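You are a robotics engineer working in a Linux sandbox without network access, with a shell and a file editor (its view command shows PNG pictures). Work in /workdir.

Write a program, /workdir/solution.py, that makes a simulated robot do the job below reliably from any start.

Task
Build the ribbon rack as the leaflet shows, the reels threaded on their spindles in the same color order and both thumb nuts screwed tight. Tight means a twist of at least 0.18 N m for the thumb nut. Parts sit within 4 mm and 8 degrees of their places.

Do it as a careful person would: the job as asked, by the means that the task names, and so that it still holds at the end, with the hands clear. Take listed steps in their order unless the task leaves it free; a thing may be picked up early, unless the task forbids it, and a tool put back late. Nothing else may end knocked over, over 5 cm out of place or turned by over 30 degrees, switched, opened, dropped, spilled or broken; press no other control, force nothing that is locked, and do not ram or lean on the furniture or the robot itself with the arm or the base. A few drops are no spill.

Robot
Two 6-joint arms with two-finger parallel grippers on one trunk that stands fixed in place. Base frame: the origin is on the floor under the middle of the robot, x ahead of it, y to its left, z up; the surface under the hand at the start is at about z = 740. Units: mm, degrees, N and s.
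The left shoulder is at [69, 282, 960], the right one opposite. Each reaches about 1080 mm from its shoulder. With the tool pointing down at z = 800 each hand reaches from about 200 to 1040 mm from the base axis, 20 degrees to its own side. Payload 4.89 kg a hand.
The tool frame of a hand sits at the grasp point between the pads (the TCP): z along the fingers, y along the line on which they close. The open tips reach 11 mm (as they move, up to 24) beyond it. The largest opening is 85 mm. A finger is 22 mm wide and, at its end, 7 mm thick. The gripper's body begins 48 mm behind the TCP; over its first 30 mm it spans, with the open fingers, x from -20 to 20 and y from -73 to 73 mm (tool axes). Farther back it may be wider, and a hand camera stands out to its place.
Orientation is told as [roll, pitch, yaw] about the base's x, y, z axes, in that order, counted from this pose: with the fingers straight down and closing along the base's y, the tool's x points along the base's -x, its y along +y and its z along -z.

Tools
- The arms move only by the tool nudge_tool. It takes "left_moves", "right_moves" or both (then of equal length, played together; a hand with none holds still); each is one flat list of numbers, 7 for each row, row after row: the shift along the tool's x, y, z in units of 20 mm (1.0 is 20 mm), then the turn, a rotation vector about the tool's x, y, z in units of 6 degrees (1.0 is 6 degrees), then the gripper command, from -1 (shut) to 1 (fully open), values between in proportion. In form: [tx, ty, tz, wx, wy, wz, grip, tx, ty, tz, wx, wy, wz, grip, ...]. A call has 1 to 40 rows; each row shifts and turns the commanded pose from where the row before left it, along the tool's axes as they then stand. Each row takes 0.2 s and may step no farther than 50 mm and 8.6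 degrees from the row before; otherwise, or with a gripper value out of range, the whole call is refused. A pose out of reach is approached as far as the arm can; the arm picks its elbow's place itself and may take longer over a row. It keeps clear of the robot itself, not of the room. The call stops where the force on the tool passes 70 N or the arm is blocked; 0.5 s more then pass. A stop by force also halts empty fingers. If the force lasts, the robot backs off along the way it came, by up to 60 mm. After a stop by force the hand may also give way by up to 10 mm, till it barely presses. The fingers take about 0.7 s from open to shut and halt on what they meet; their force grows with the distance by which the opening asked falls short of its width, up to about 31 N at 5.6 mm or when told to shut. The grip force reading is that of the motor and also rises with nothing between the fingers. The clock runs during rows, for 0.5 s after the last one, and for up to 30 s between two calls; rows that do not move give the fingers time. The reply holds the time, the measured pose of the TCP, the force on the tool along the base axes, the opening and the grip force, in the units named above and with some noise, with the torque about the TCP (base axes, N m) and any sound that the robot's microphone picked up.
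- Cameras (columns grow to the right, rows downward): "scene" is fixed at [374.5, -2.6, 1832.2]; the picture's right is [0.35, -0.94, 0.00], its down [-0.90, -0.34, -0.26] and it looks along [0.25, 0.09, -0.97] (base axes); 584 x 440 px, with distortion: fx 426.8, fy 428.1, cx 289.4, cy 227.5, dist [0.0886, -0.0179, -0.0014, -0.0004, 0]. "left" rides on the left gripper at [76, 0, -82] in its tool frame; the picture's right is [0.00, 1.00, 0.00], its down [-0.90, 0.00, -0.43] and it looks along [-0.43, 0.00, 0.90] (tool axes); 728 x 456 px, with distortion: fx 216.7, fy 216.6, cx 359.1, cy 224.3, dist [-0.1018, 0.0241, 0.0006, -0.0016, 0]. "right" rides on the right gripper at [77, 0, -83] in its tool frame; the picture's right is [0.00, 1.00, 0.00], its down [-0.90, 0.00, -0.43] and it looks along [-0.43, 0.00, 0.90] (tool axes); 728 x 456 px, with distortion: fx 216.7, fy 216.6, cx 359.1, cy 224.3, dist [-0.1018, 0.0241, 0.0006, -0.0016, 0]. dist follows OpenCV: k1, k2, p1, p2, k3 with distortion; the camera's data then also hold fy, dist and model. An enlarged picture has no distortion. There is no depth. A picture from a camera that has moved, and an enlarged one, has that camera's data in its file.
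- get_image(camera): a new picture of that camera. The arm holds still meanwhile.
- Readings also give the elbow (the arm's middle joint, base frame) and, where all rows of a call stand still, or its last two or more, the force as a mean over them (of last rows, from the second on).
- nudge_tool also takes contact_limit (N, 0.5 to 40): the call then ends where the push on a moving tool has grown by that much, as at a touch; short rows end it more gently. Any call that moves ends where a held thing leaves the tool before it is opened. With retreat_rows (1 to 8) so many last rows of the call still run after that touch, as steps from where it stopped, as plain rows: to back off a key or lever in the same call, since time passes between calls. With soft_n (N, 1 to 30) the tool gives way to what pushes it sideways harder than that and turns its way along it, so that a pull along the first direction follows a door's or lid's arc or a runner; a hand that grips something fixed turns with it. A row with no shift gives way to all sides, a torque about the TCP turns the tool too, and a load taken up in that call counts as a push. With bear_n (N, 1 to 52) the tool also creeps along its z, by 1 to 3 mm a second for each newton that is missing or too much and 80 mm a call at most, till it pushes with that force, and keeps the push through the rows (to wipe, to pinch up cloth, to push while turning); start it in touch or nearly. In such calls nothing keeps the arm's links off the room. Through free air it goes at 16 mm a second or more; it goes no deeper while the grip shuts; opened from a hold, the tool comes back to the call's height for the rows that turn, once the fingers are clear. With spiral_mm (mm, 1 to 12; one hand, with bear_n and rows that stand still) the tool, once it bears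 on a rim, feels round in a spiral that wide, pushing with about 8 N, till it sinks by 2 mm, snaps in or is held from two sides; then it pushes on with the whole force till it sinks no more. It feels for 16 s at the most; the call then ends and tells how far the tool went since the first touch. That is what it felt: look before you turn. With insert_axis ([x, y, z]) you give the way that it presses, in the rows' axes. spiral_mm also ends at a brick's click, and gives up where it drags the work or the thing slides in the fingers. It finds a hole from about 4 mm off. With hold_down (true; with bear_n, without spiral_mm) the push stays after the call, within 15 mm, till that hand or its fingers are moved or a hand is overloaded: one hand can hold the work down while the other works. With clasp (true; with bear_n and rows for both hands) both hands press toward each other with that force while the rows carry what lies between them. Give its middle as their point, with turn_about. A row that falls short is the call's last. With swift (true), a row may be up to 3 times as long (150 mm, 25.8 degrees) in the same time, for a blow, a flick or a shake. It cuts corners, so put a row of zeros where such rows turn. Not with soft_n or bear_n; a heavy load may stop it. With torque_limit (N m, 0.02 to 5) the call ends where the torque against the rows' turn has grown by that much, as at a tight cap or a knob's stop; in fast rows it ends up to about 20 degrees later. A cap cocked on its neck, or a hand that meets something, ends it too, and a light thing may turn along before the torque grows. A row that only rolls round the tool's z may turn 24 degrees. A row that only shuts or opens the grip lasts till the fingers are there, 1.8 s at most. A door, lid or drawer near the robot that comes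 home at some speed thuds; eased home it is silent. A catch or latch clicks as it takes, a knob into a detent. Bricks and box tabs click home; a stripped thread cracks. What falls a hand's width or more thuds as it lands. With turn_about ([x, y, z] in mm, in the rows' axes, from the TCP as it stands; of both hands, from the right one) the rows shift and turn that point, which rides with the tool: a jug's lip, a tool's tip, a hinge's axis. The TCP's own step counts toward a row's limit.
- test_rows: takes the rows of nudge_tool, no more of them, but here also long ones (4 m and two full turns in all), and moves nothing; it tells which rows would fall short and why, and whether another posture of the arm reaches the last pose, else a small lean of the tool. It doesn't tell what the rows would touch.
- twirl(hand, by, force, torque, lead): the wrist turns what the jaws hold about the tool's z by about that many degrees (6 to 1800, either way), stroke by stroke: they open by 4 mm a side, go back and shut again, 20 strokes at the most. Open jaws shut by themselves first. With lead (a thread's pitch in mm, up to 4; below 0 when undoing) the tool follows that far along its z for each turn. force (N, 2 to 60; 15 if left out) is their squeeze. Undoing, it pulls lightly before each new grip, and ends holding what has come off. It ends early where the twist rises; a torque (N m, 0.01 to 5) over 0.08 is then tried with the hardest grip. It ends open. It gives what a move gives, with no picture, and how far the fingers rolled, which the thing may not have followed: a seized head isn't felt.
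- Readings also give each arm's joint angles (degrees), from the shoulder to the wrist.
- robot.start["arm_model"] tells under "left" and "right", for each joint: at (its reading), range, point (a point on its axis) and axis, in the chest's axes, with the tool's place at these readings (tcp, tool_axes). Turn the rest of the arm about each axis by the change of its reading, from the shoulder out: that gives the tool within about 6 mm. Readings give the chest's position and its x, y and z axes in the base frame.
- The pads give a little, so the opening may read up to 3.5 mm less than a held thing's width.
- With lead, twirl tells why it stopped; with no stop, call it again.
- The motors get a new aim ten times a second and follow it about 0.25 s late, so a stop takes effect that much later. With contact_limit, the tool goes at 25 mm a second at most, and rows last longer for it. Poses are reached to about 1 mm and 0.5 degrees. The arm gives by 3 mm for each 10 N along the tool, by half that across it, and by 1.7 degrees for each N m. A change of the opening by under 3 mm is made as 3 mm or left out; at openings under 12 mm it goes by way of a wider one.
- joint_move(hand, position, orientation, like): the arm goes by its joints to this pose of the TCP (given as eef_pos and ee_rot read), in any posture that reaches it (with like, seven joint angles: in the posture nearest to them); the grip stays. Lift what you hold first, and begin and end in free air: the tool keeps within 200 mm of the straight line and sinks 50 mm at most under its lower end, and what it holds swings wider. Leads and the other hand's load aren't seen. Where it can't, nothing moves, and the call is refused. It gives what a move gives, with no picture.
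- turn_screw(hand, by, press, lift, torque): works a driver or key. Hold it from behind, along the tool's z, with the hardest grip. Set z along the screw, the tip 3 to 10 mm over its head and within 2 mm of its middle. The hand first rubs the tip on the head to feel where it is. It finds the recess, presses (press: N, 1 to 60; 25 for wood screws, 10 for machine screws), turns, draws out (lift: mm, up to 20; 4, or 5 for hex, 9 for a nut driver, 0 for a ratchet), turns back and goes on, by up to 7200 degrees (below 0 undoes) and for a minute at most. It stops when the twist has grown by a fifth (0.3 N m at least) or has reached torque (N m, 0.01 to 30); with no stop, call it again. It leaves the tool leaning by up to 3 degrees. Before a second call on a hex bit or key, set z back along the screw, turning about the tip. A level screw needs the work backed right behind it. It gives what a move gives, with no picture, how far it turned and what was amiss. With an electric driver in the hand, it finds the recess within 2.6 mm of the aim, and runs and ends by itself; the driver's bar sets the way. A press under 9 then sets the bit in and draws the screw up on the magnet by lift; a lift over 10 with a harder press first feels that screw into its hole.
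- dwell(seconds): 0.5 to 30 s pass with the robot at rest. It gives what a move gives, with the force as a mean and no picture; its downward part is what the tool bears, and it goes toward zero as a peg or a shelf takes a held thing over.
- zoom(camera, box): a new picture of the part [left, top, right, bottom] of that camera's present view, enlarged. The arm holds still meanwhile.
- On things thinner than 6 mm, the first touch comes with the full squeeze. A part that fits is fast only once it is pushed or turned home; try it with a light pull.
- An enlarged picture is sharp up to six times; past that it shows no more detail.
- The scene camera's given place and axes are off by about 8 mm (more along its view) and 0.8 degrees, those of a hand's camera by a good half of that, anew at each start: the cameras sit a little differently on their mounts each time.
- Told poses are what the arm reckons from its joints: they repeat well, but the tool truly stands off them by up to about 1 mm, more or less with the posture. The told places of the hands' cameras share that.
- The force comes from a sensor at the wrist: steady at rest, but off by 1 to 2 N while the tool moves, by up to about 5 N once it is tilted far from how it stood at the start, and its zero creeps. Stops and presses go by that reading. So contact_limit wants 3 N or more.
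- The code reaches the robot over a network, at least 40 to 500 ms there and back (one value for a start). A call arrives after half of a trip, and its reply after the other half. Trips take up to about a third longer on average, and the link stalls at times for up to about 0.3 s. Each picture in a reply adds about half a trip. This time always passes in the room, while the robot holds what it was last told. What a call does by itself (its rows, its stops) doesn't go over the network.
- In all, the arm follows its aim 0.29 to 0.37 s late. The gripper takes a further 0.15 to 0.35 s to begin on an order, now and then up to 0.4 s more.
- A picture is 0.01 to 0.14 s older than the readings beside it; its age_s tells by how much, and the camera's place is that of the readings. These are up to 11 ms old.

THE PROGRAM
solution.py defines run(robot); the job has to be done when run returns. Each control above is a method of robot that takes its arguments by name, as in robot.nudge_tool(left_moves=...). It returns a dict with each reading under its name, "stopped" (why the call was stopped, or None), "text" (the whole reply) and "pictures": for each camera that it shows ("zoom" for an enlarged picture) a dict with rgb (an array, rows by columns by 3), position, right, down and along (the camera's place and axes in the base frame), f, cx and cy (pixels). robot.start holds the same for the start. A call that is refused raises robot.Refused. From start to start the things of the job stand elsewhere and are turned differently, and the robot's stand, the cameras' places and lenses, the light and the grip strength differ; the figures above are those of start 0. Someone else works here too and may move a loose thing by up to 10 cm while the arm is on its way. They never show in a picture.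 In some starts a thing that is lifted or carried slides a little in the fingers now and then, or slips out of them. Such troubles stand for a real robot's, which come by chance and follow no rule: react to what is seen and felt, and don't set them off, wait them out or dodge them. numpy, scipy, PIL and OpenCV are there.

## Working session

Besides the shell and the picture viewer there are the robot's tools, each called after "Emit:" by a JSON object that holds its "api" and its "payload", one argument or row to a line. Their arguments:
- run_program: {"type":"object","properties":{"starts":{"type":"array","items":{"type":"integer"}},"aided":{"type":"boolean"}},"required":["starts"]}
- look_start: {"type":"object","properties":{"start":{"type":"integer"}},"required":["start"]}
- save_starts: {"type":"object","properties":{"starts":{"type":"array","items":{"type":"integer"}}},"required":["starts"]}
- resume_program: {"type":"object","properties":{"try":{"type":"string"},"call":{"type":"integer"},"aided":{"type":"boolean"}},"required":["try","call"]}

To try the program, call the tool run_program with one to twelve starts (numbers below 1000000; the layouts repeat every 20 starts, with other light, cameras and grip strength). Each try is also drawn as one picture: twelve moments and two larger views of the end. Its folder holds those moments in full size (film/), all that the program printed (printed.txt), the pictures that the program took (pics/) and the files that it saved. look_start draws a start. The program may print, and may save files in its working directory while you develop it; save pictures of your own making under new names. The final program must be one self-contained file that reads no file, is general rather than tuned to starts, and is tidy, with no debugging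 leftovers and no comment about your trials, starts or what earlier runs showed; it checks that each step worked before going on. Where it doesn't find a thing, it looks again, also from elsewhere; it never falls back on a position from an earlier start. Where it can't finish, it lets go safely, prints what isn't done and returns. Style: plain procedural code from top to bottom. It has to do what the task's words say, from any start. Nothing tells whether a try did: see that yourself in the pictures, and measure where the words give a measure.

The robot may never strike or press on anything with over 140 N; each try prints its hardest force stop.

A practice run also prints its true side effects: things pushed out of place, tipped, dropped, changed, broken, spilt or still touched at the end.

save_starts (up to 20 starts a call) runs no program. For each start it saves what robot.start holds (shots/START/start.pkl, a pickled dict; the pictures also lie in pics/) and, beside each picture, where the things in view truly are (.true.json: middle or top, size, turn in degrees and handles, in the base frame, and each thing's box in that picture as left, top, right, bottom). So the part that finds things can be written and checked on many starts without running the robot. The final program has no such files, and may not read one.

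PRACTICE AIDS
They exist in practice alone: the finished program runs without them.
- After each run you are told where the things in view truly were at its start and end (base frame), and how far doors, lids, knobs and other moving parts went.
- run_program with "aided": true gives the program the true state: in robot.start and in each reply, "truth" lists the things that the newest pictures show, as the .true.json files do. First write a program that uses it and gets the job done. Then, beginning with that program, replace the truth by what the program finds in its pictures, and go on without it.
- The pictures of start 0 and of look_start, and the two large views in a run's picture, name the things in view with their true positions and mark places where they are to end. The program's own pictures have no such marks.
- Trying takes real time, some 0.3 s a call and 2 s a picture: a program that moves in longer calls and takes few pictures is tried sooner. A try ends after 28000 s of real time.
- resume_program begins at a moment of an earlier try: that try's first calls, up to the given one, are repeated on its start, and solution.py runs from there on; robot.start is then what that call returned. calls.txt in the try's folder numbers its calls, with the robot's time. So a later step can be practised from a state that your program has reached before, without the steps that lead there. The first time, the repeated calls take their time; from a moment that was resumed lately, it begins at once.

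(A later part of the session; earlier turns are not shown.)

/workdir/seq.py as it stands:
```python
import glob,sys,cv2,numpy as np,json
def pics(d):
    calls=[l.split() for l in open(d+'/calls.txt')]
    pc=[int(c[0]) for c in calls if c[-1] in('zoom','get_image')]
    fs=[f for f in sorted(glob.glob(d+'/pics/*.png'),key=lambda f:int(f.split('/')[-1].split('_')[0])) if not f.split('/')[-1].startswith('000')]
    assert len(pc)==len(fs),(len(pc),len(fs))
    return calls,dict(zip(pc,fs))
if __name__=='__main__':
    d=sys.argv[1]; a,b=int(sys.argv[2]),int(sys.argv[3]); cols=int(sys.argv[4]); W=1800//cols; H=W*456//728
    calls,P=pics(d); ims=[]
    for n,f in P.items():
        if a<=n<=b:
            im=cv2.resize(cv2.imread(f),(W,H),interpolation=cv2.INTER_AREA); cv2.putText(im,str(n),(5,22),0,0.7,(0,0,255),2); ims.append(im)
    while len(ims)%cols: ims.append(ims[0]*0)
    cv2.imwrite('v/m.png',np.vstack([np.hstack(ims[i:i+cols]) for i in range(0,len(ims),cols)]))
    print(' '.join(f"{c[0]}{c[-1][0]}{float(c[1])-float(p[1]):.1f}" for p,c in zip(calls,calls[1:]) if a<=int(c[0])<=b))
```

View /workdir/runs/075_start483/film.png

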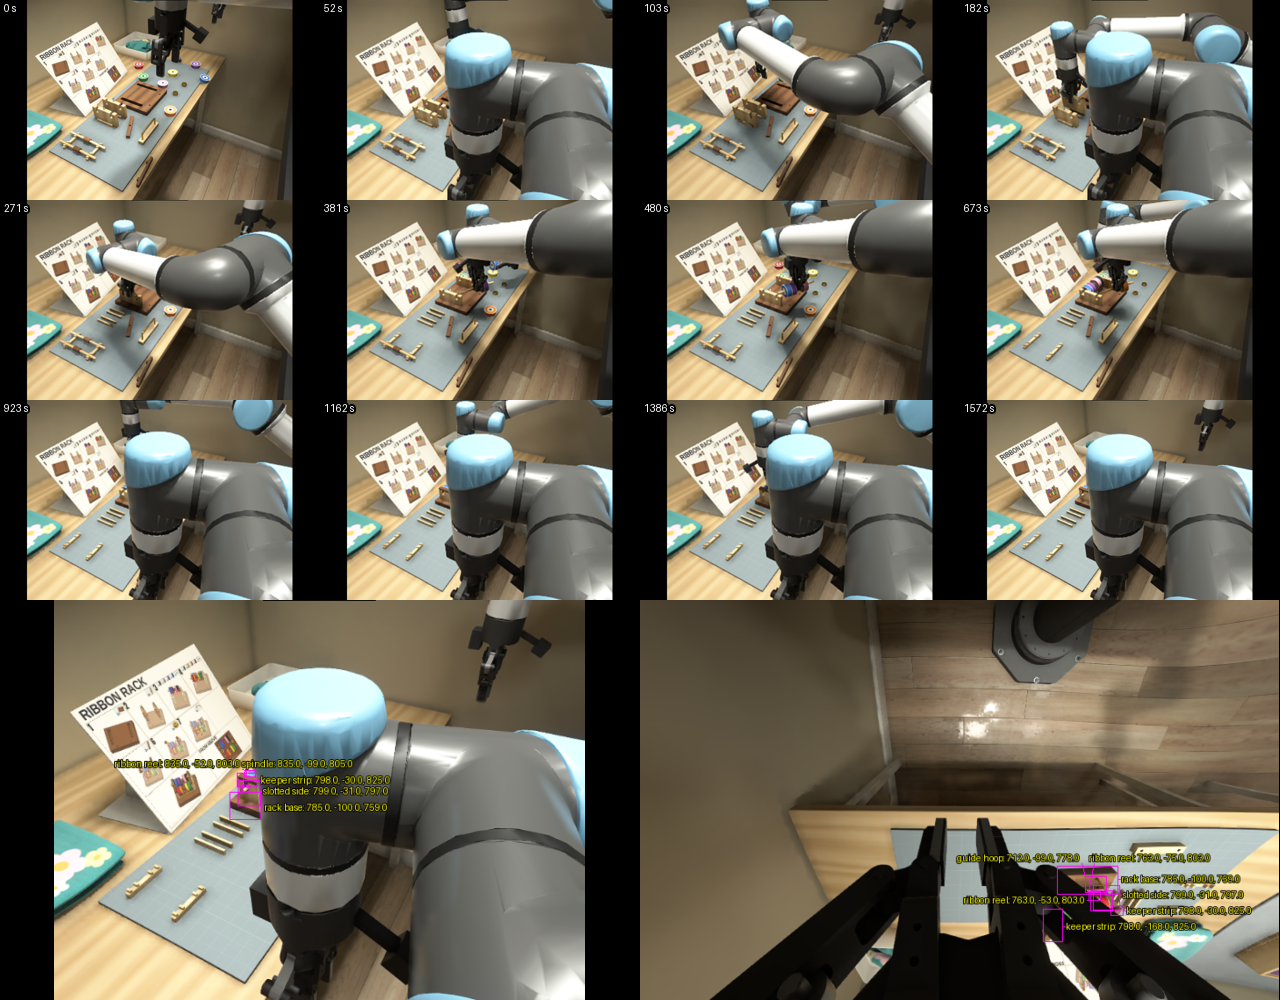

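```bash
cd /workdir && python3 - <<'E'
import glob,cv2,numpy as np
ims=[]
for d in sorted(glob.glob('runs/075_*')):
    fs=sorted(glob.glob(d+'/pics/*.png'),key=lambda f:int(f.split('/')[-1].split('_')[0]))
    im=cv2.imread(fs[-1]); im=(255*(im/255)**0.7).astype(np.uint8); im=cv2.resize(im,(600,376),interpolation=cv2.INTER_AREA)
    cv2.putText(im,d.split('start')[1],(5,28),0,1,(0,0,255),2); ims.append(im)
while len(ims)%3: ims.append(ims[0]*0)
cv2.imwrite('v/last.png',np.vstack([np.hstack(ims[i:i+3]) for i in range(0,len(ims),3)]))
E
sed -n '/^def fit_hoop/,/^def clear_away/p' solution.py | head -120; sed -n '/^def fit_nut/,/^def /p' solution.py
```

```text
def fit_hoop():
    fit_bar("hoop", "hoop", HOOP_PLACE, 27)


def threading_place(grip):
    """Where to hold the spindle for a reel in this grip, and the right hand's pose to look at it from."""
    pitch = np.degrees(np.arcsin(-inverse(grip)[0, 2]))
    for yaw in (60, 80, 100, 45):
        station = frame(world["base"][:3, 3] + (-110, 50, 173 - 4 * pitch), (0, 0, yaw))
        poses = [station @ OUTWARD @ shift(*spot) @ inverse(grip)
                 for spot in ((50 - 1.5 * pitch, -85, 155), (0, 0, 135), (0, 0, 40))]
        if can_follow("right", *poses):
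            return station, poses[0]
    raise Setback("the right hand cannot bring the reel to the spindle")


def hold_out(end, grip):
    """Holds this end (1 or -1) of the spindle out to the right hand, and measures it with both cameras.

    Returns the frame in its middle whose z runs out along that end, and the right hand's pose."""
    station, lookout = threading_place(grip)
    level = station @ spin(z=0 if end < 0 else 180)
    travel("right", lookout, world["mat"] + 130, step=35)
    return line_up("left", level, 3, both=True) @ inverse(level) @ station @ OUTWARD, lookout


def push_reel_on(tip, goal):
    """Pushes the reel in the right hand over the spindle's tip and along it; it may leave the fingers on the way."""
    try:
        if feel("right", tip, 6, 2) or feel("right", goal, 7, 4) > 1.5:
            raise Setback("the reel does not go onto the spindle")
    except Setback:
        if world["held"]["right"]:
            raise


def thread_reel(colour, end, x):
    """Threads a reel onto this end of the spindle in the left hand, to so far from the spindle's middle."""
    spindle = world["held"]["left"]
    if not world["held"]["right"]:
        _, thing = locate("reel", colour, lambda point: "right")
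        pick("right", thing, [((15 - pitch) / 8, grip_pose("reel", 0, yaw, pitch))
                              for yaw in range(0, 360, 15) for pitch in (15, 7, 0, -10)])
    reel = world["held"]["right"]
    axis, lookout = hold_out(end, reel["grip"])
    move("right", axis @ shift(z=125) @ inverse(reel["grip"]), step=20)
    now = measure_held("right")
    if reel["misfit"] and min(reel["misfit"], key=reel["misfit"].get) != colour:
        move("right", lookout, step=25)
        put_down("right")
        raise Setback(f"the reel in the hand is not {colour}")
    bias = world["aim"]["right"] @ reel["grip"] @ inverse(now)
    clear, near, *goals = [bias @ axis @ shift(z=z) @ inverse(reel["grip"]) for z in (125, 113, 95, x + 11)]
    world["way out"]["right"] = clear
    move("right", near, step=10)
    push_reel_on(*goals)
    world["held"]["right"] = None
    spindle["reels"][colour] = end * x
    set_opening("right", 72)
    move("right", clear, lookout, step=25)
    del world["way out"]["right"]
    measure_held("left", both=True)
    move("right", hand_pose(lookout[:3, 3] + (0, -60, 0)))
    if spindle["seen"][colour] < 0.6:
        del spindle["reels"][colour]
        raise Setback(f"the {colour} reel did not stay on the spindle")


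def push_home(colours, end):
    """Pushes the two reels on this end of the spindle up to its collar, with the right hand's fingertips."""
    tips = shift(z=3) @ hand_pose((0, 0, 0), 0, 15) @ shift(z=-tip_depth(32))
    world["opening"]["right"] = 32
    axis, lookout = hold_out(end, inverse(tips))
    clear, near, beyond = [axis @ shift(z=z) @ tips for z in (110, 82, 48)]
    move("right", clear, near, step=20)
    world["way out"]["right"] = clear
    if feel("right", beyond, 4, 1.6) > 13:
        raise Setback("the reels do not go up to the collar")
    world["held"]["left"]["reels"].update(zip(colours, (25 * end, 47 * end)))
    move("right", clear, lookout, step=25)
    del world["way out"]["right"]
    move("right", hand_pose(lookout[:3, 3] + (0, -60, 0)))


def fit_spindle(row):
    """Takes a spindle by its collar in the left hand, threads its four reels and lays it in the sides' slots."""
    name = f"{row} spindle"
    left_outer, left_inner, right_inner, right_outer = COLOUR_ORDER[row]
    if landed(name):
        return
    if not world["held"]["left"]:
        _, thing = locate("spindle", None, lambda point: "left")
        pick("left", thing, [(0, grip_pose("spindle", 0, yaw, 0)) for yaw in (0, 180)])
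        carry("left", facing("left", frame(world["base"][:3, 3] + (-110, 250, 113)), EITHER_WAY))
    for end, colours in ((1, (left_inner, left_outer)), (-1, (right_inner, right_outer))):
        for colour, x in zip(colours, (32, 54)):
            if colour not in threaded():
                thread_reel(colour, end, x)
        if not world["held"]["right"]:
            push_home(colours, end)
    spindle = world["held"]["left"]
    world["offered"][name] = ("left", "spindle", SPINDLE_PLACES[row], spindle["reels"])
    find_base("left", 90)
    place = world["base"] @ SPINDLE_PLACES[row]
    seat = next((place @ spin(x=lean) for lean in range(0, -40, -4)
                 if gets_to("left", [shift(z=12) @ place @ spin(x=lean)], inverse(spindle["grip"]))), place)
    carry("left", shift(z=62) @ seat)
    insert("left", seat, 54, (0.7, 0.9, 2.5))
    let_go("left", 70)
    sign_off("left", name, "spindle", SPINDLE_PLACES[row], spindle["reels"])


def roll_nut(hand, centre, roll):
    """Turns the held nut about its centre, bearing lightly on it, till the wrist has this roll."""
    turn = roll - arm_state(hand, world["aim"][hand])[3]
    yaws = 8 * np.sign(turn) * np.arange(abs(turn) // 8 + 1)
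    play(hand, [about(centre, (0, 0, yaw)) @ world["aim"][hand] for yaw in yaws], bear_n=3)


def start_nut(side):
def fit_nut(side):
    """Screws a thumb nut down on the side's keeper strip, till the wrist feels it tight."""
    if side not in world["started"] or any(world["held"].values()) or np.isinf(sight_nut(side)):
        start_nut(side)
    hand, place = world["started"][side]
    spot = apply(world["base"] @ place @ grip_pose("nut", 0, 0, 0), (0, 0, -2))
    if np.linalg.norm(world["aim"][hand][:3, 3] - spot) > 15:
        around = hand_pose(spot, arm_state(hand, hand_pose(spot))[0])
        world["opening"][hand] = 38
        travel(hand, shift(z=25) @ around, world["mat"] + 145)
        feel(hand, around, 6)
    for _ in range(5):
        aim = world["aim"][hand]
        move(hand, hand_pose((*aim[:2, 3], spot[2]), yaw_of(aim @ spin(y=180))))
        report = command("twirl", hand=hand, by=1800, torque=TIGHTENING, lead=1.0)["text"]
        world["aim"][hand], world["opening"][hand] = read_pose(hand), max(read_gap(hand), 38)
        if "stopped" in report:
            break
    set_opening(hand, world["opening"][hand])
    move(hand, shift(z=45) @ world["aim"][hand], step=15)
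    if sight_nut(side) > 3 or "torque asked for" not in report:
        raise Setback(f"the {side} nut is not tight")
    world["built"][f"{side} nut"] = ("nut", place, {})


def prepare():
```

View /workdir/v/last.png

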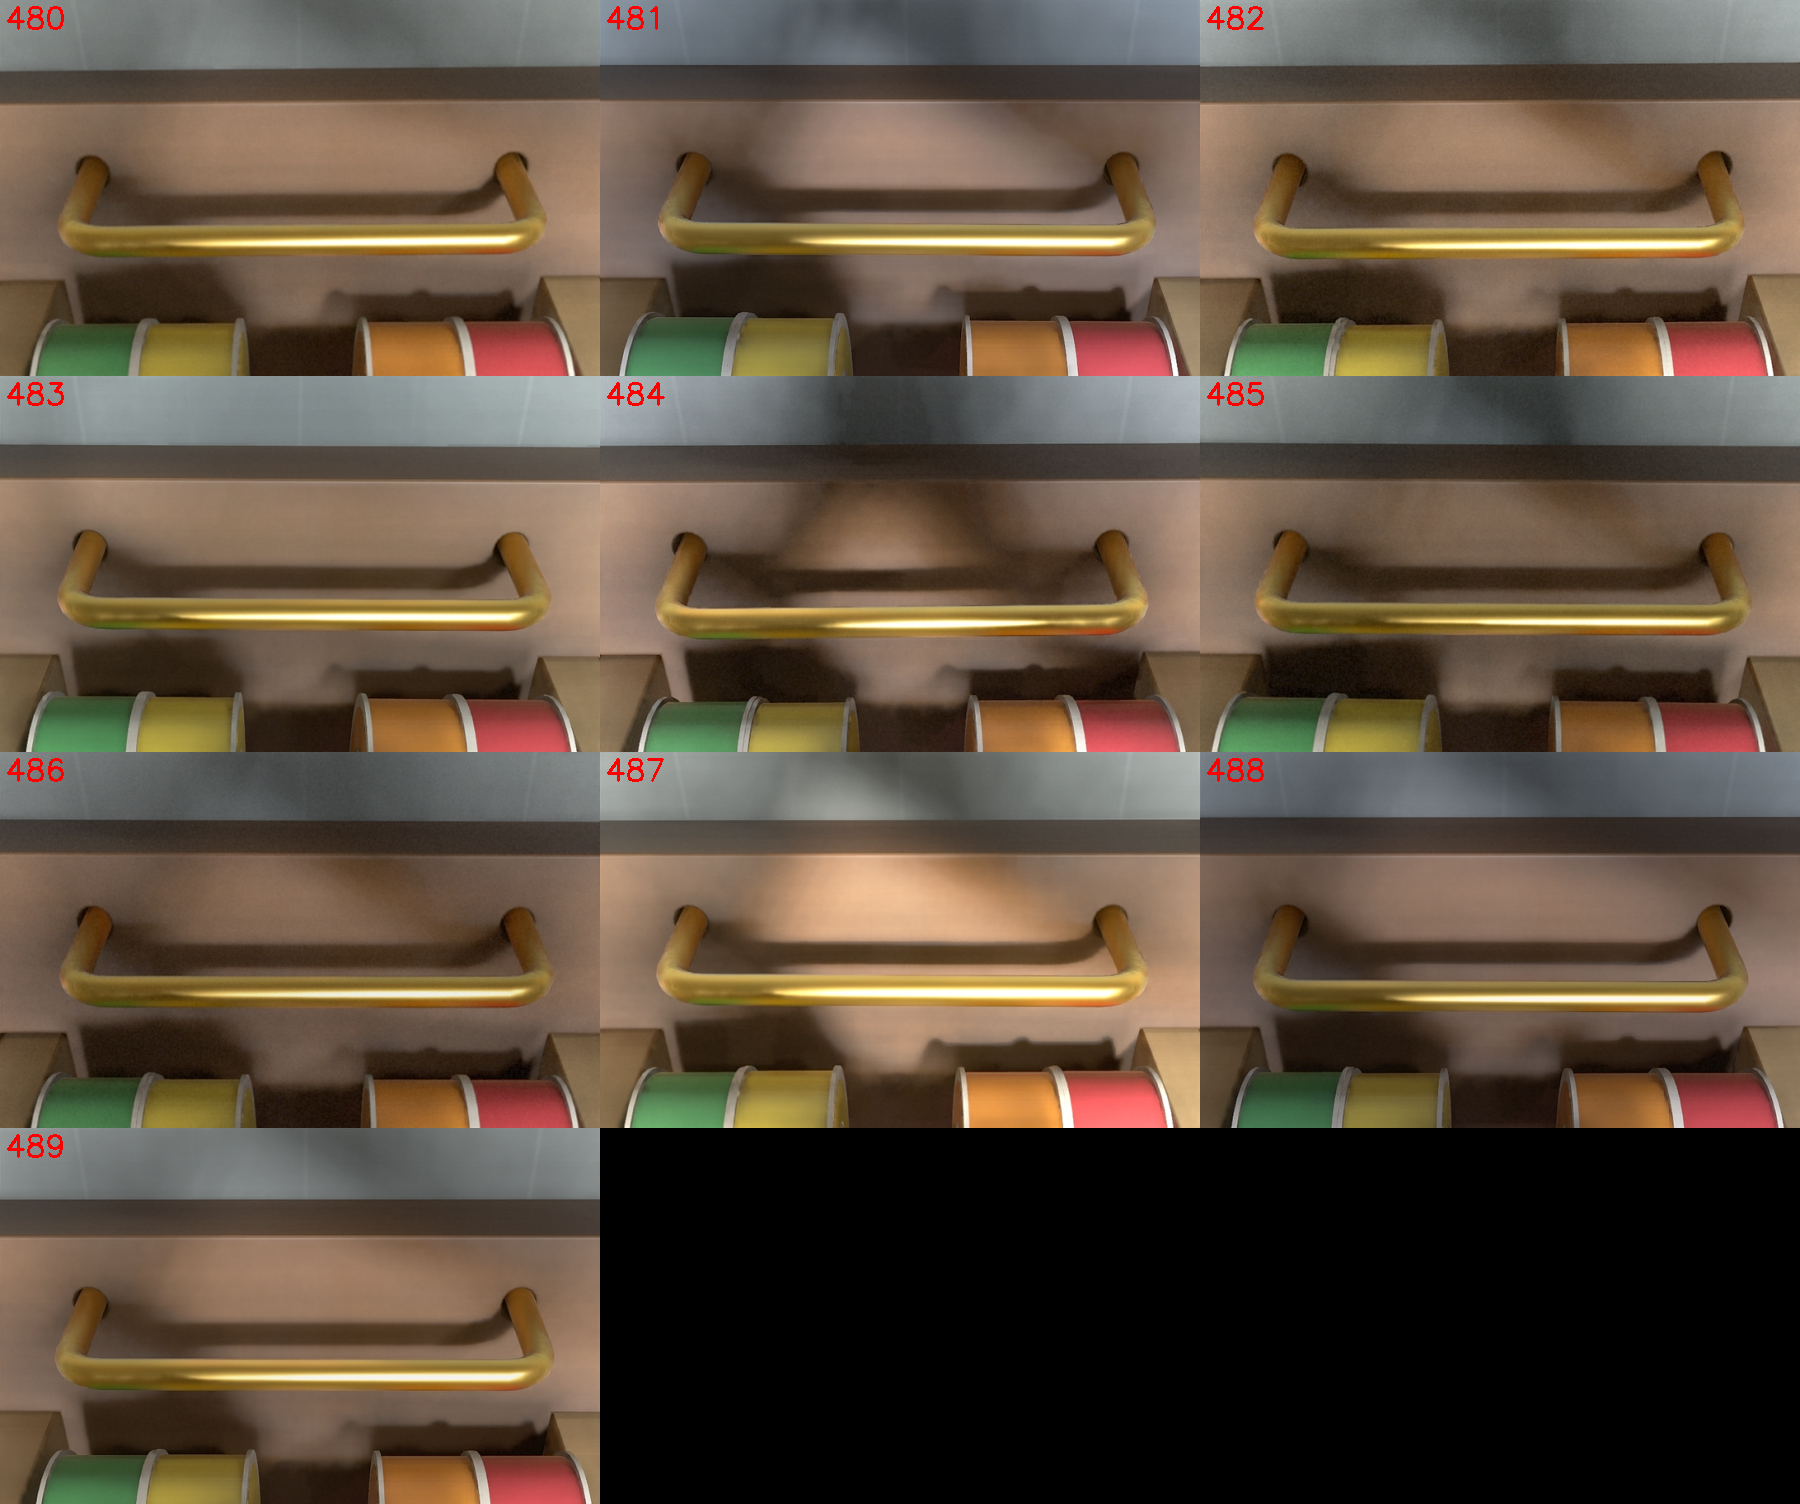

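```bash
cd /workdir && python3 seq.py runs/075_start482 440 654 8 && cp v/m.png v/a482.png && python3 seq.py runs/075_start481 300 616 9 && cp v/m.png v/a481.png
```

```text
440z0.1 441n3.6 442z0.2 443n6.6 444z0.1 445n1.8 446n1.7 447n1.4 448n2.1 449n3.9 450n5.9 451z0.1 452n2.6 453z0.1 454n2.4 455z0.1 456n2.9 457n1.6 458z0.2 459n2.3 460z0.2 461n5.1 462n1.2 463n2.3 464n2.0 465z0.2 466n2.3 467z0.2 468n4.2 469n4.1 470z0.2 471n2.3 472z0.2 473n7.5 474z0.2 475n1.8 476n2.0 477n1.0 478n3.0 479n1.3 480n4.5 481n5.3 482z0.1 483n4.4 484n4.7 485z0.2 486n2.9 487z0.2 488n7.5 489z0.2 490n1.8 491n2.0 492n1.6 493n1.5 494n2.0 495n4.9 496z0.2 497n2.6 498z0.1 499n2.4 500z0.1 501n3.1 502n1.6 503z0.2 504n2.3 505z0.2 506n2.9 507n4.3 508n7.6 509n1.5 510n1.7 511t65.6 512n1.6 513t64.4 514n1.7 515t25.1 516n1.0 517n2.0 518n3.7 519z0.2 520n2.5 521z0.2 522n2.3 523z0.2 524n3.7 525g0.1 526n5.9 527g0.1 528n9.8 529n4.1 530g0.1 531n9.9 532g0.1 533n9.4 534g0.1 535n6.0 536g0.2 537n5.5 538g0.3 539n8.4 540n3.7 541g0.2 542n8.3 543g0.2 544n8.3 545g0.2 546n7.3 547g0.2 548n6.0 549g0.1 550n12.3 551n3.9 552g0.1 553n10.6 554g0.2 555n10.7 556g0.2 557n6.6 558z0.2 559n2.4 560z0.1 561g4.5 562n5.1 563g0.2 564n6.1 565z0.1 566n2.8 567z0.1 568g4.2 569n4.1 570z0.2 571n2.4 572z0.2 573n6.8 574z0.2 575n1.8 576n2.2 577n1.8 578n2.0 579n5.6 580n6.8 581n1.6 582n2.0 583n3.9 584z0.2 585n3.5 586z0.2 587n4.8 588z0.1 589n1.8 590n1.9 591n1.4 592n2.1 593n4.8 594z0.2 595n2.6 596z0.2 597n2.2 598z0.1 599n3.1 600n1.6 601z0.1 602n2.4 603z0.2 604n2.3 605z0.2 606n2.2 607n4.5 608n7.7 609n1.5 610n1.6 611t65.9 612n1.7 613t65.0 614n1.6 615t25.6 616n1.1 617n2.0 618n2.7 619z0.2 620n2.6 621z0.2 622n2.1 623z0.2 624n4.3 625n4.8 626z0.1 627n3.0 628z0.2 629n5.5 630z0.2 631n1.8 632n1.9 633n1.4 634n2.0 635n5.5 636n3.7 637z0.2 638z0.2 639n3.2 640n3.3 641z0.2 642n5.0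 643n1.6 644z0.2 645n2.4 646z0.1 647n5.8 648n1.4 649n2.2 650n4.9 651z0.1 652n3.0 653z0.2 654n4.9
300z0.5 301n3.0 302z0.4 303n2.3 304n2.8 305n2.7 306n1.7 307n3.5 308z0.4 309z0.6 310n4.3 311t0.4 312n4.1 313n1.9 314z0.4 315z0.6 316n3.7 317n5.1 318n3.5 319n4.1 320n2.5 321z0.4 322n2.7 323z0.4 324n3.8 325z0.4 326n1.5 327n2.7 328t0.4 329n4.7 330n1.9 331z0.4 332z0.6 333n3.9 334n5.0 335n3.6 336n4.1 337n3.2 338z0.4 339n3.3 340z0.4 341g0.8 342n4.3 343z0.4 344n2.7 345z0.4 346n3.9 347z0.4 348n2.2 349n2.2 350n2.6 351n2.3 352t0.4 353n5.7 354n6.9 355z0.4 356z0.6 357n2.9 358z0.4 359n2.3 360n2.9 361n3.7 362n1.7 363n3.7 364z0.3 365z0.6 366n4.4 367n2.1 368n3.1 369d1.9 370n1.7 371z0.4 372n2.7 373z0.4 374n4.3 375z0.4 376n2.1 377n2.3 378n2.6 379n2.3 380t0.4 381n5.5 382n2.3 383z0.4 384z0.5 385n3.0 386z0.4 387n2.3 388n2.9 389n2.7 390n1.7 391n3.4 392z0.4 393z0.6 394n4.5 395t0.4 396n4.1 397n1.8 398z0.4 399z0.6 400n4.0 401n5.0 402n3.7 403n4.0 404n3.3 405n7.8 406d1.9 407n1.6 408z0.4 409n7.0 410n1.9 411z0.4 412n3.0 413z0.3 414n9.4 415n1.9 416n1.6 417n2.7 418n5.4 419z0.4 420n3.3 421z0.4 422n4.7 423z0.4 424n4.0 425z0.4 426n6.0 427z0.3 428n2.2 429n1.9 430n1.7 431n2.2 432n5.2 433z0.3 434n3.0 435z0.4 436n2.5 437z0.4 438n2.2 439n2.9 440n1.9 441z0.4 442n2.7 443z0.4 444n5.4 445n1.7 446n2.5 447n2.3 448z0.3 449n2.6 450z0.3 451n3.8 452z0.4 453n3.3 454z0.4 455n8.7 456z0.4 457n2.1 458n2.2 459n1.9 460n1.7 461n3.1 462n4.5 463z0.4 464n3.5 465z0.4 466n3.3 467z0.4 468n9.2 469z0.4 470n2.1 471n1.9 472n1.7 473n2.3 474n4.9 475n6.9 476n1.7 477n2.3 478n1.3 479n1.5 480n2.4 481n5.0 482z0.4 483n3.7 484z0.4 485n2.7 486z0.4 487n6.4 488z0.4 489n2.1 490n1.9 491n1.7 492n2.2 493n6.0 494z0.4 495n2.9 496z0.4 497n2.7 498z0.4 499n3.2 500n1.9 501z0.4 502n2.7 503z0.4 504n5.4 505n1.7 506n2.5 507n2.3 508z0.4 509n2.7 510z0.4 511n4.6 512n4.7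 513z0.4 514n3.3 515z0.4 516n4.2 517z0.4 518n2.1 519n2.1 520n1.7 521n2.2 522n4.8 523z0.3 524n3.0 525z0.4 526n2.7 527z0.4 528n3.4 529n1.8 530z0.4 531n2.8 532n4.6 533n7.7 534n1.7 535n1.8 536t64.6 537n1.9 538t65.5 539n1.9 540t26.2 541n1.3 542n2.3 543n2.9 544z0.4 545n2.9 546z0.4 547n2.7 548z0.4 549n4.3 550n4.1 551z0.4 552n3.3 553z0.4 554n4.0 555z0.4 556n2.1 557n2.1 558n1.7 559n2.3 560n4.7 561z0.4 562n2.9 563z0.4 564n2.7 565z0.4 566n3.4 567n1.9 568z0.4 569n3.3 570n4.5 571n7.8 572n2.3 573n1.9 574t66.8 575n1.9 576t65.4 577n1.9 578t26.2 579n1.3 580n2.2 581n3.8 582z0.3 583n3.0 584z0.4 585n2.7 586z0.4 587n3.3 588z0.4 589n2.7 590z0.4 591n7.3 592z0.4 593n2.2 594n2.0 595n1.7 596n2.3 597n5.7 598n3.7 599z0.4 600z0.6 601n3.4 602n3.5 603z0.4 604n5.2 605n1.8 606z0.4 607n2.7 608z0.4 609n5.9 610n2.1 611n2.5 612n5.3 613z0.4 614n3.4 615z0.4 616n5.2
```

View /workdir/v/a482.png

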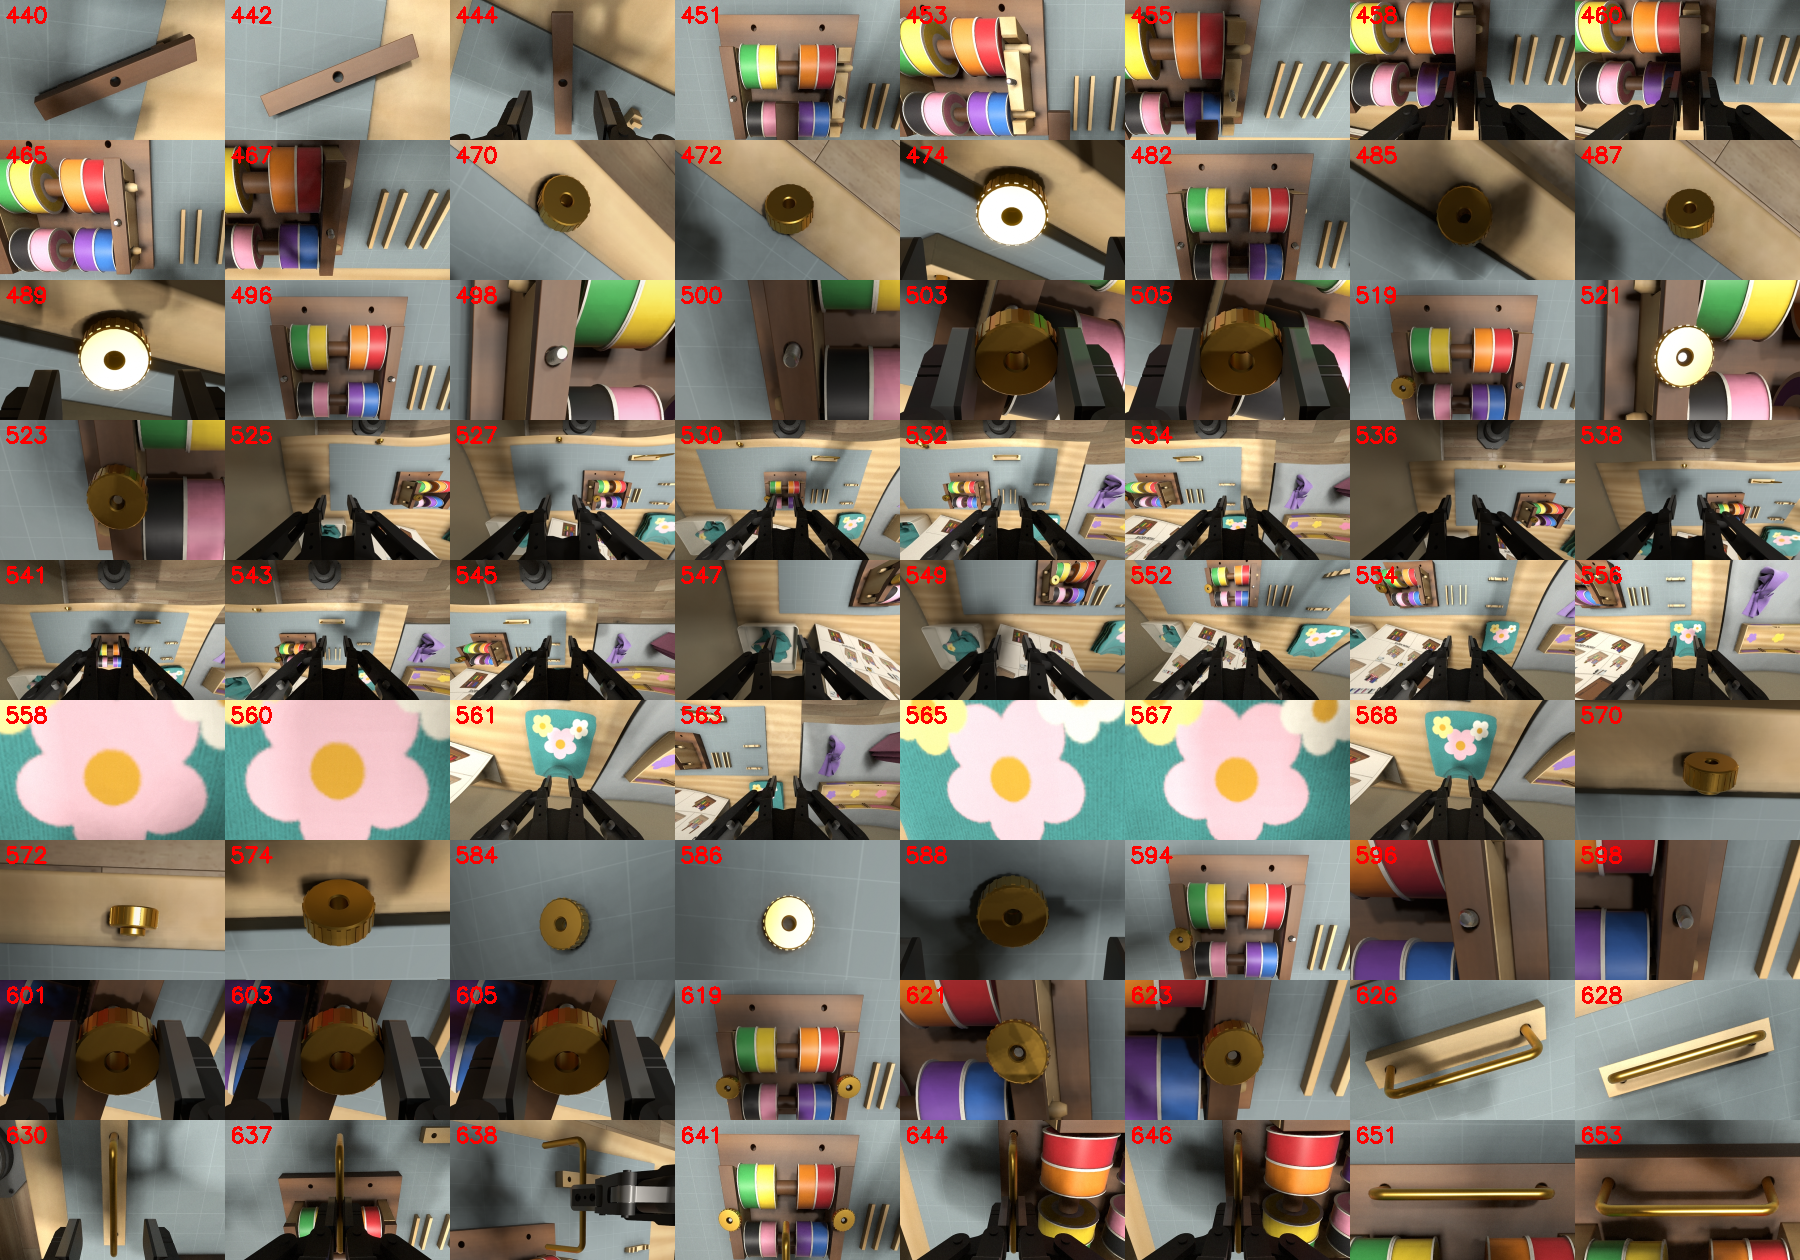

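View /workdir/v/a481.png

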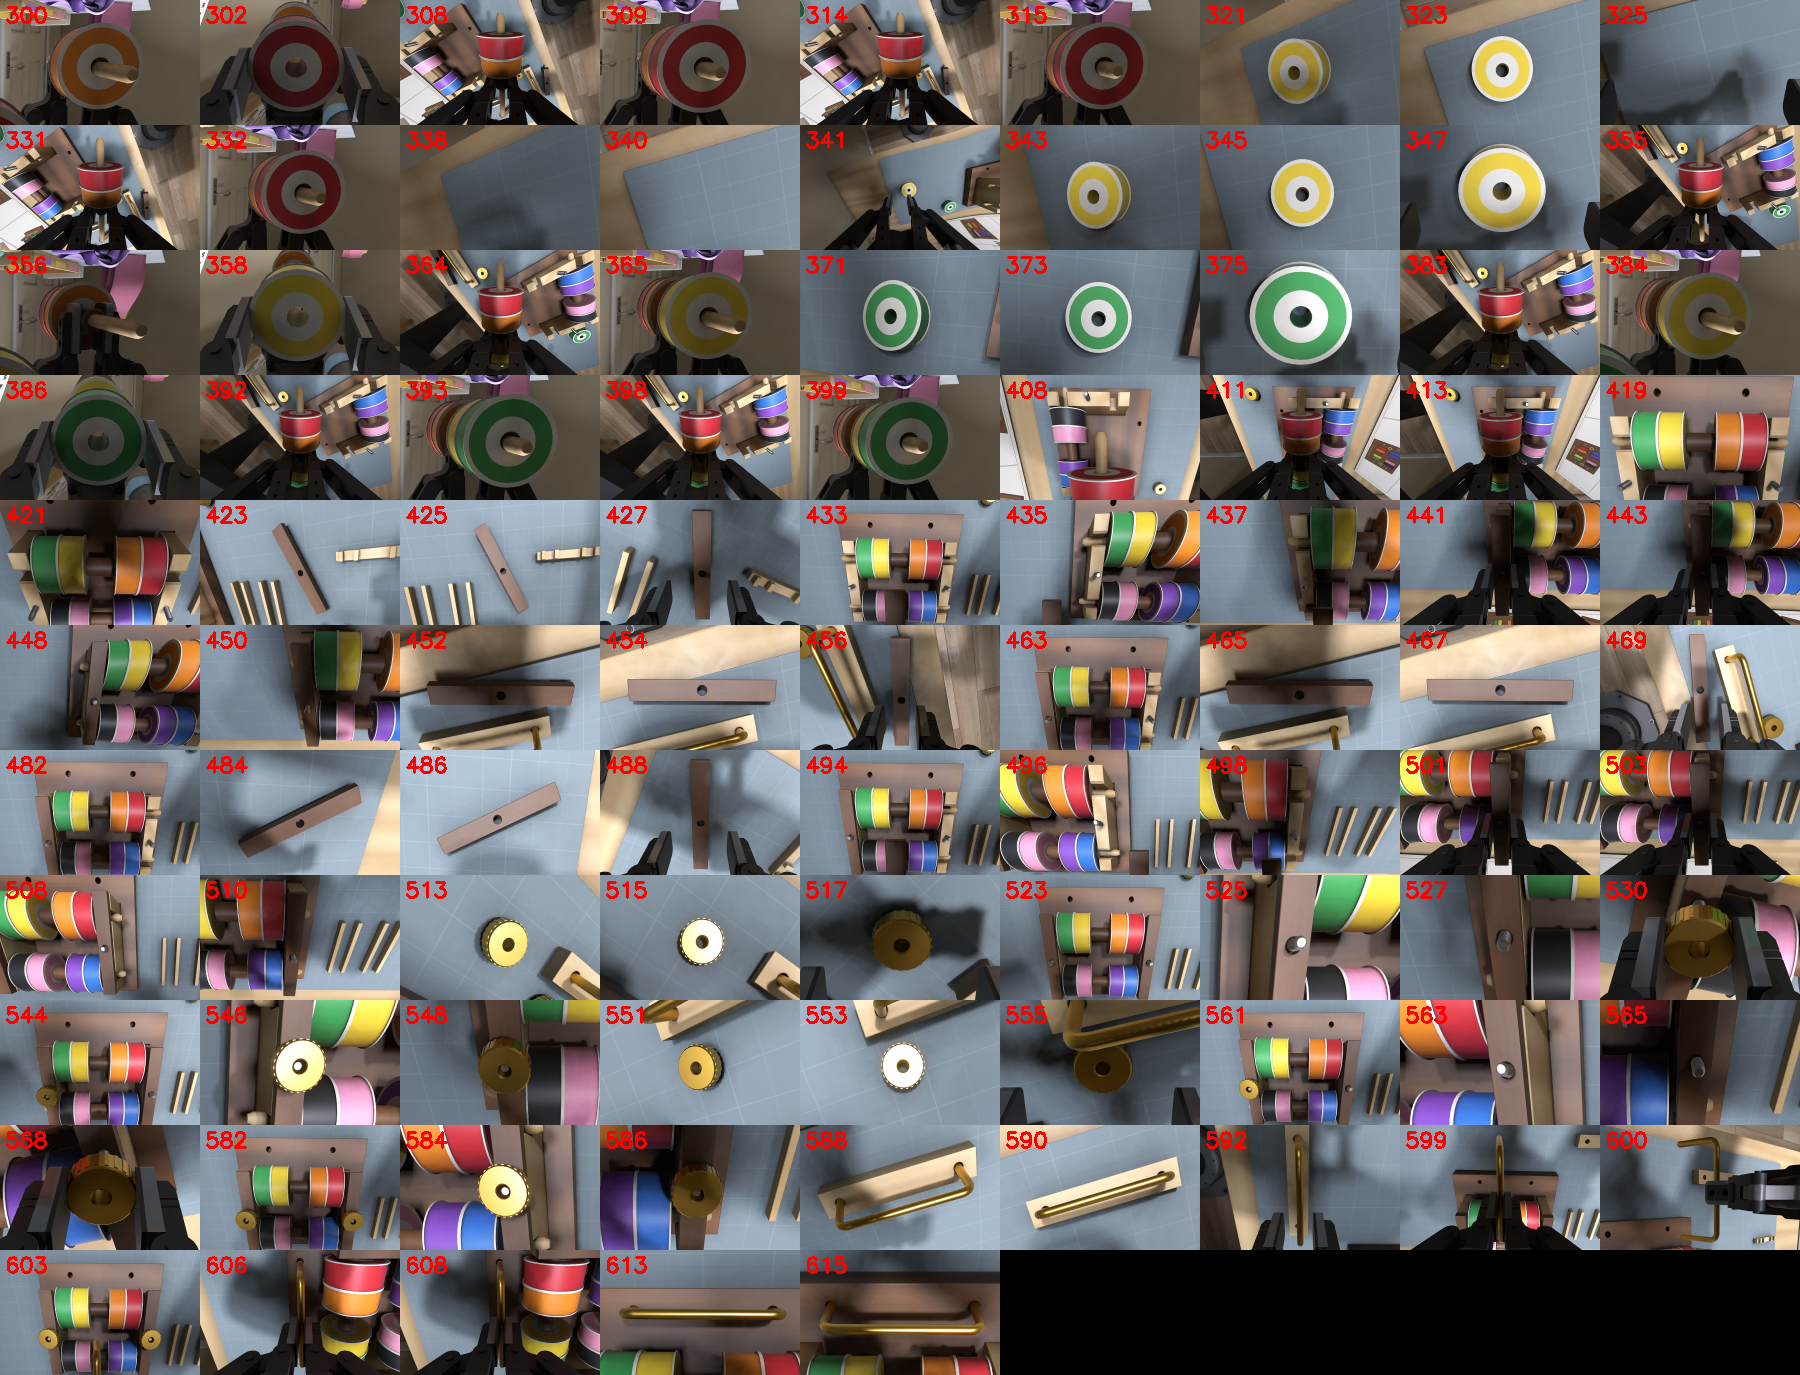

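```bash
cd /workdir && for s in 480 483 484 485 486 487 488 489; do python3 seq.py runs/075_start$s 50 700 13 > v/s$s.txt && cp v/m.png v/a$s.png; done; python3 seq.py runs/075_start481 50 300 11 > /dev/null && cp v/m.png v/b481.png;  python3 seq.py runs/075_start482 50 440 12 > /dev/null && cp v/m.png v/b482.png; python3 - <<'E'
import glob
for d in sorted(glob.glob('/workdir/runs/075_*')):
    c=[l.split() for l in open(d+'/calls.txt')]
    print(d[-3:],'get_image at',[int(x[0]) for x in c if x[-1]=='get_image' and int(x[0])>40], 'twirls',sum(x[-1]=='twirl' for x in c), 't',c[-1][1])
E
```

```text
480 get_image at [42] twirls 6 t 1602.8
481 get_image at [42, 341] twirls 6 t 1803.4
482 get_image at [42, 525, 527, 530, 532, 534, 536, 538, 541, 543, 545, 547, 549, 552, 554, 556, 561, 563, 568] twirls 6 t 1812.4
483 get_image at [42, 437] twirls 6 t 1571.5
484 get_image at [42] twirls 6 t 1716.0
485 get_image at [42, 44, 190] twirls 6 t 1636.0
486 get_image at [42, 141, 546] twirls 6 t 1540.3
487 get_image at [42] twirls 6 t 1524.6
488 get_image at [42, 368] twirls 6 t 1527.0
489 get_image at [42, 440] twirls 6 t 1512.8
```

View /workdir/v/a486.png

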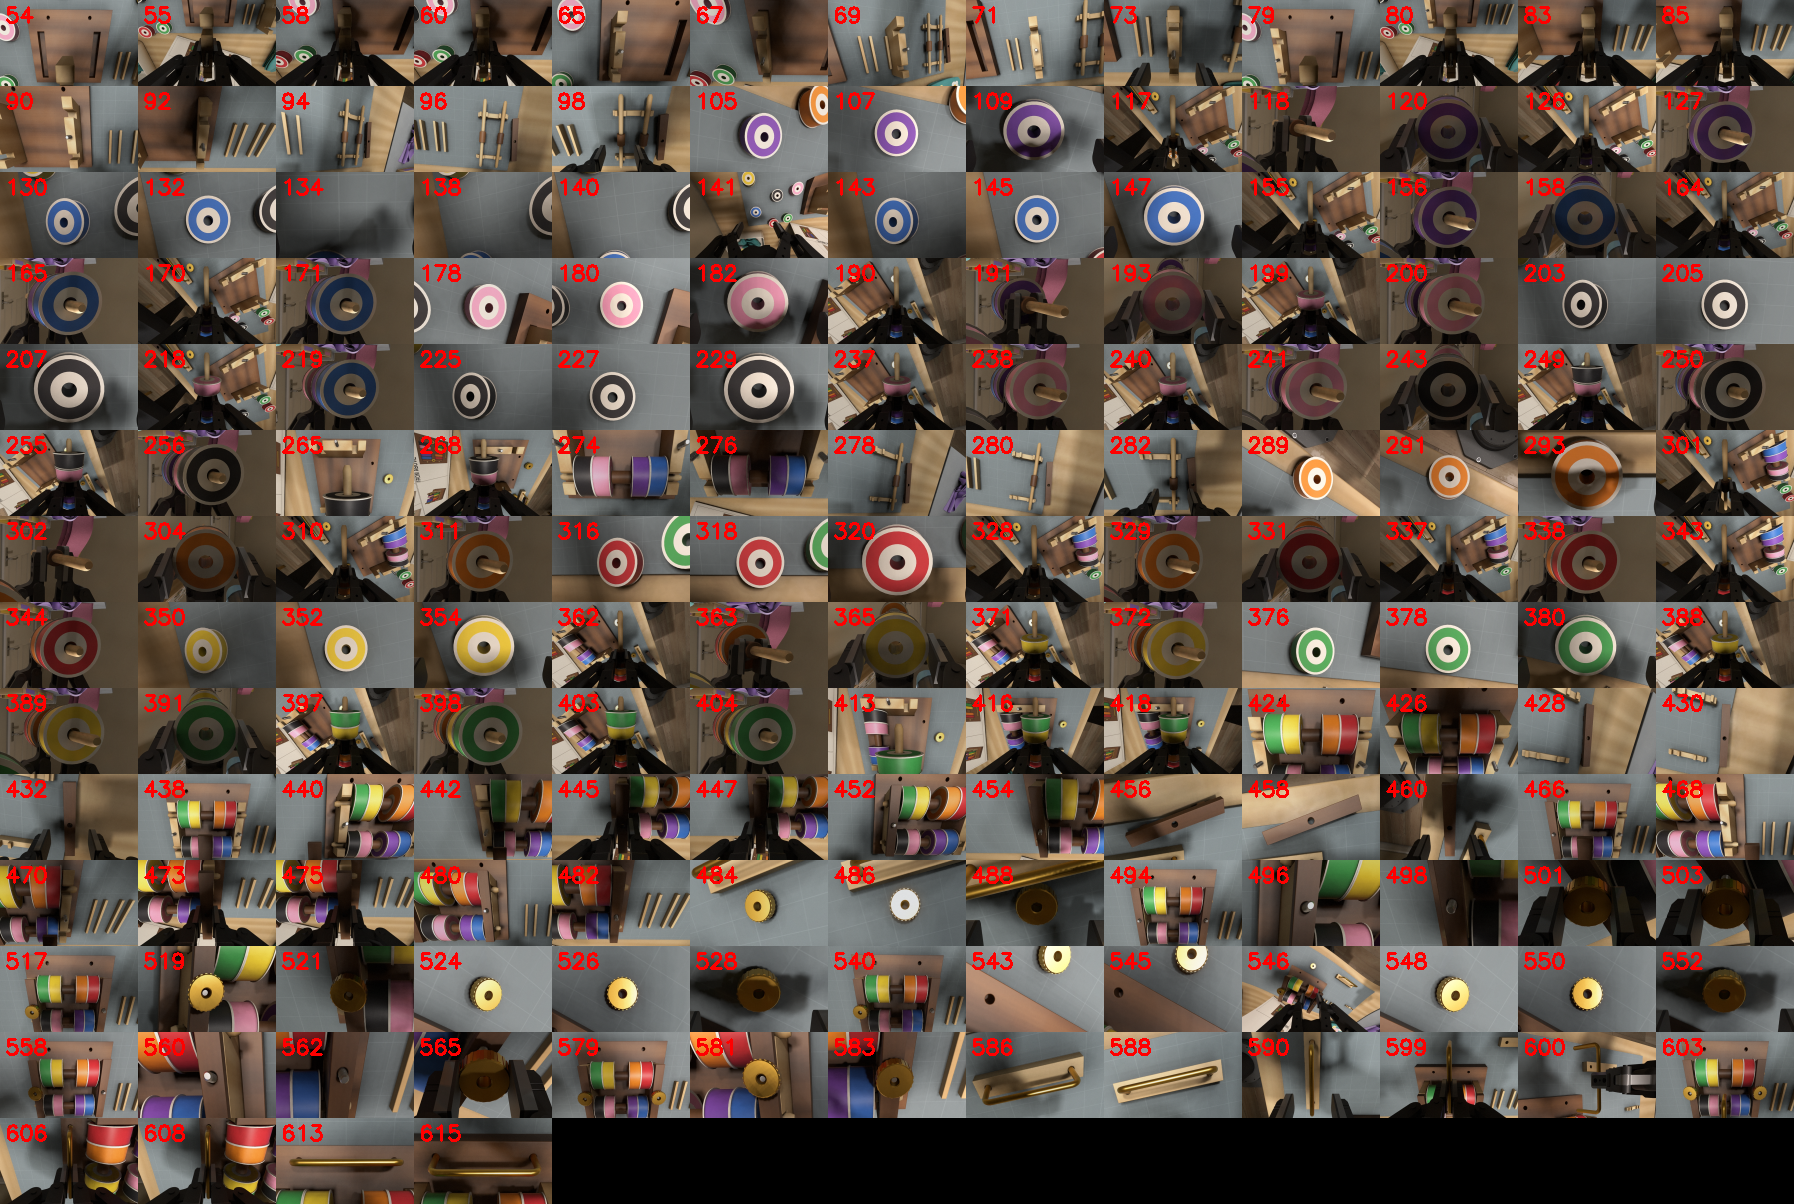

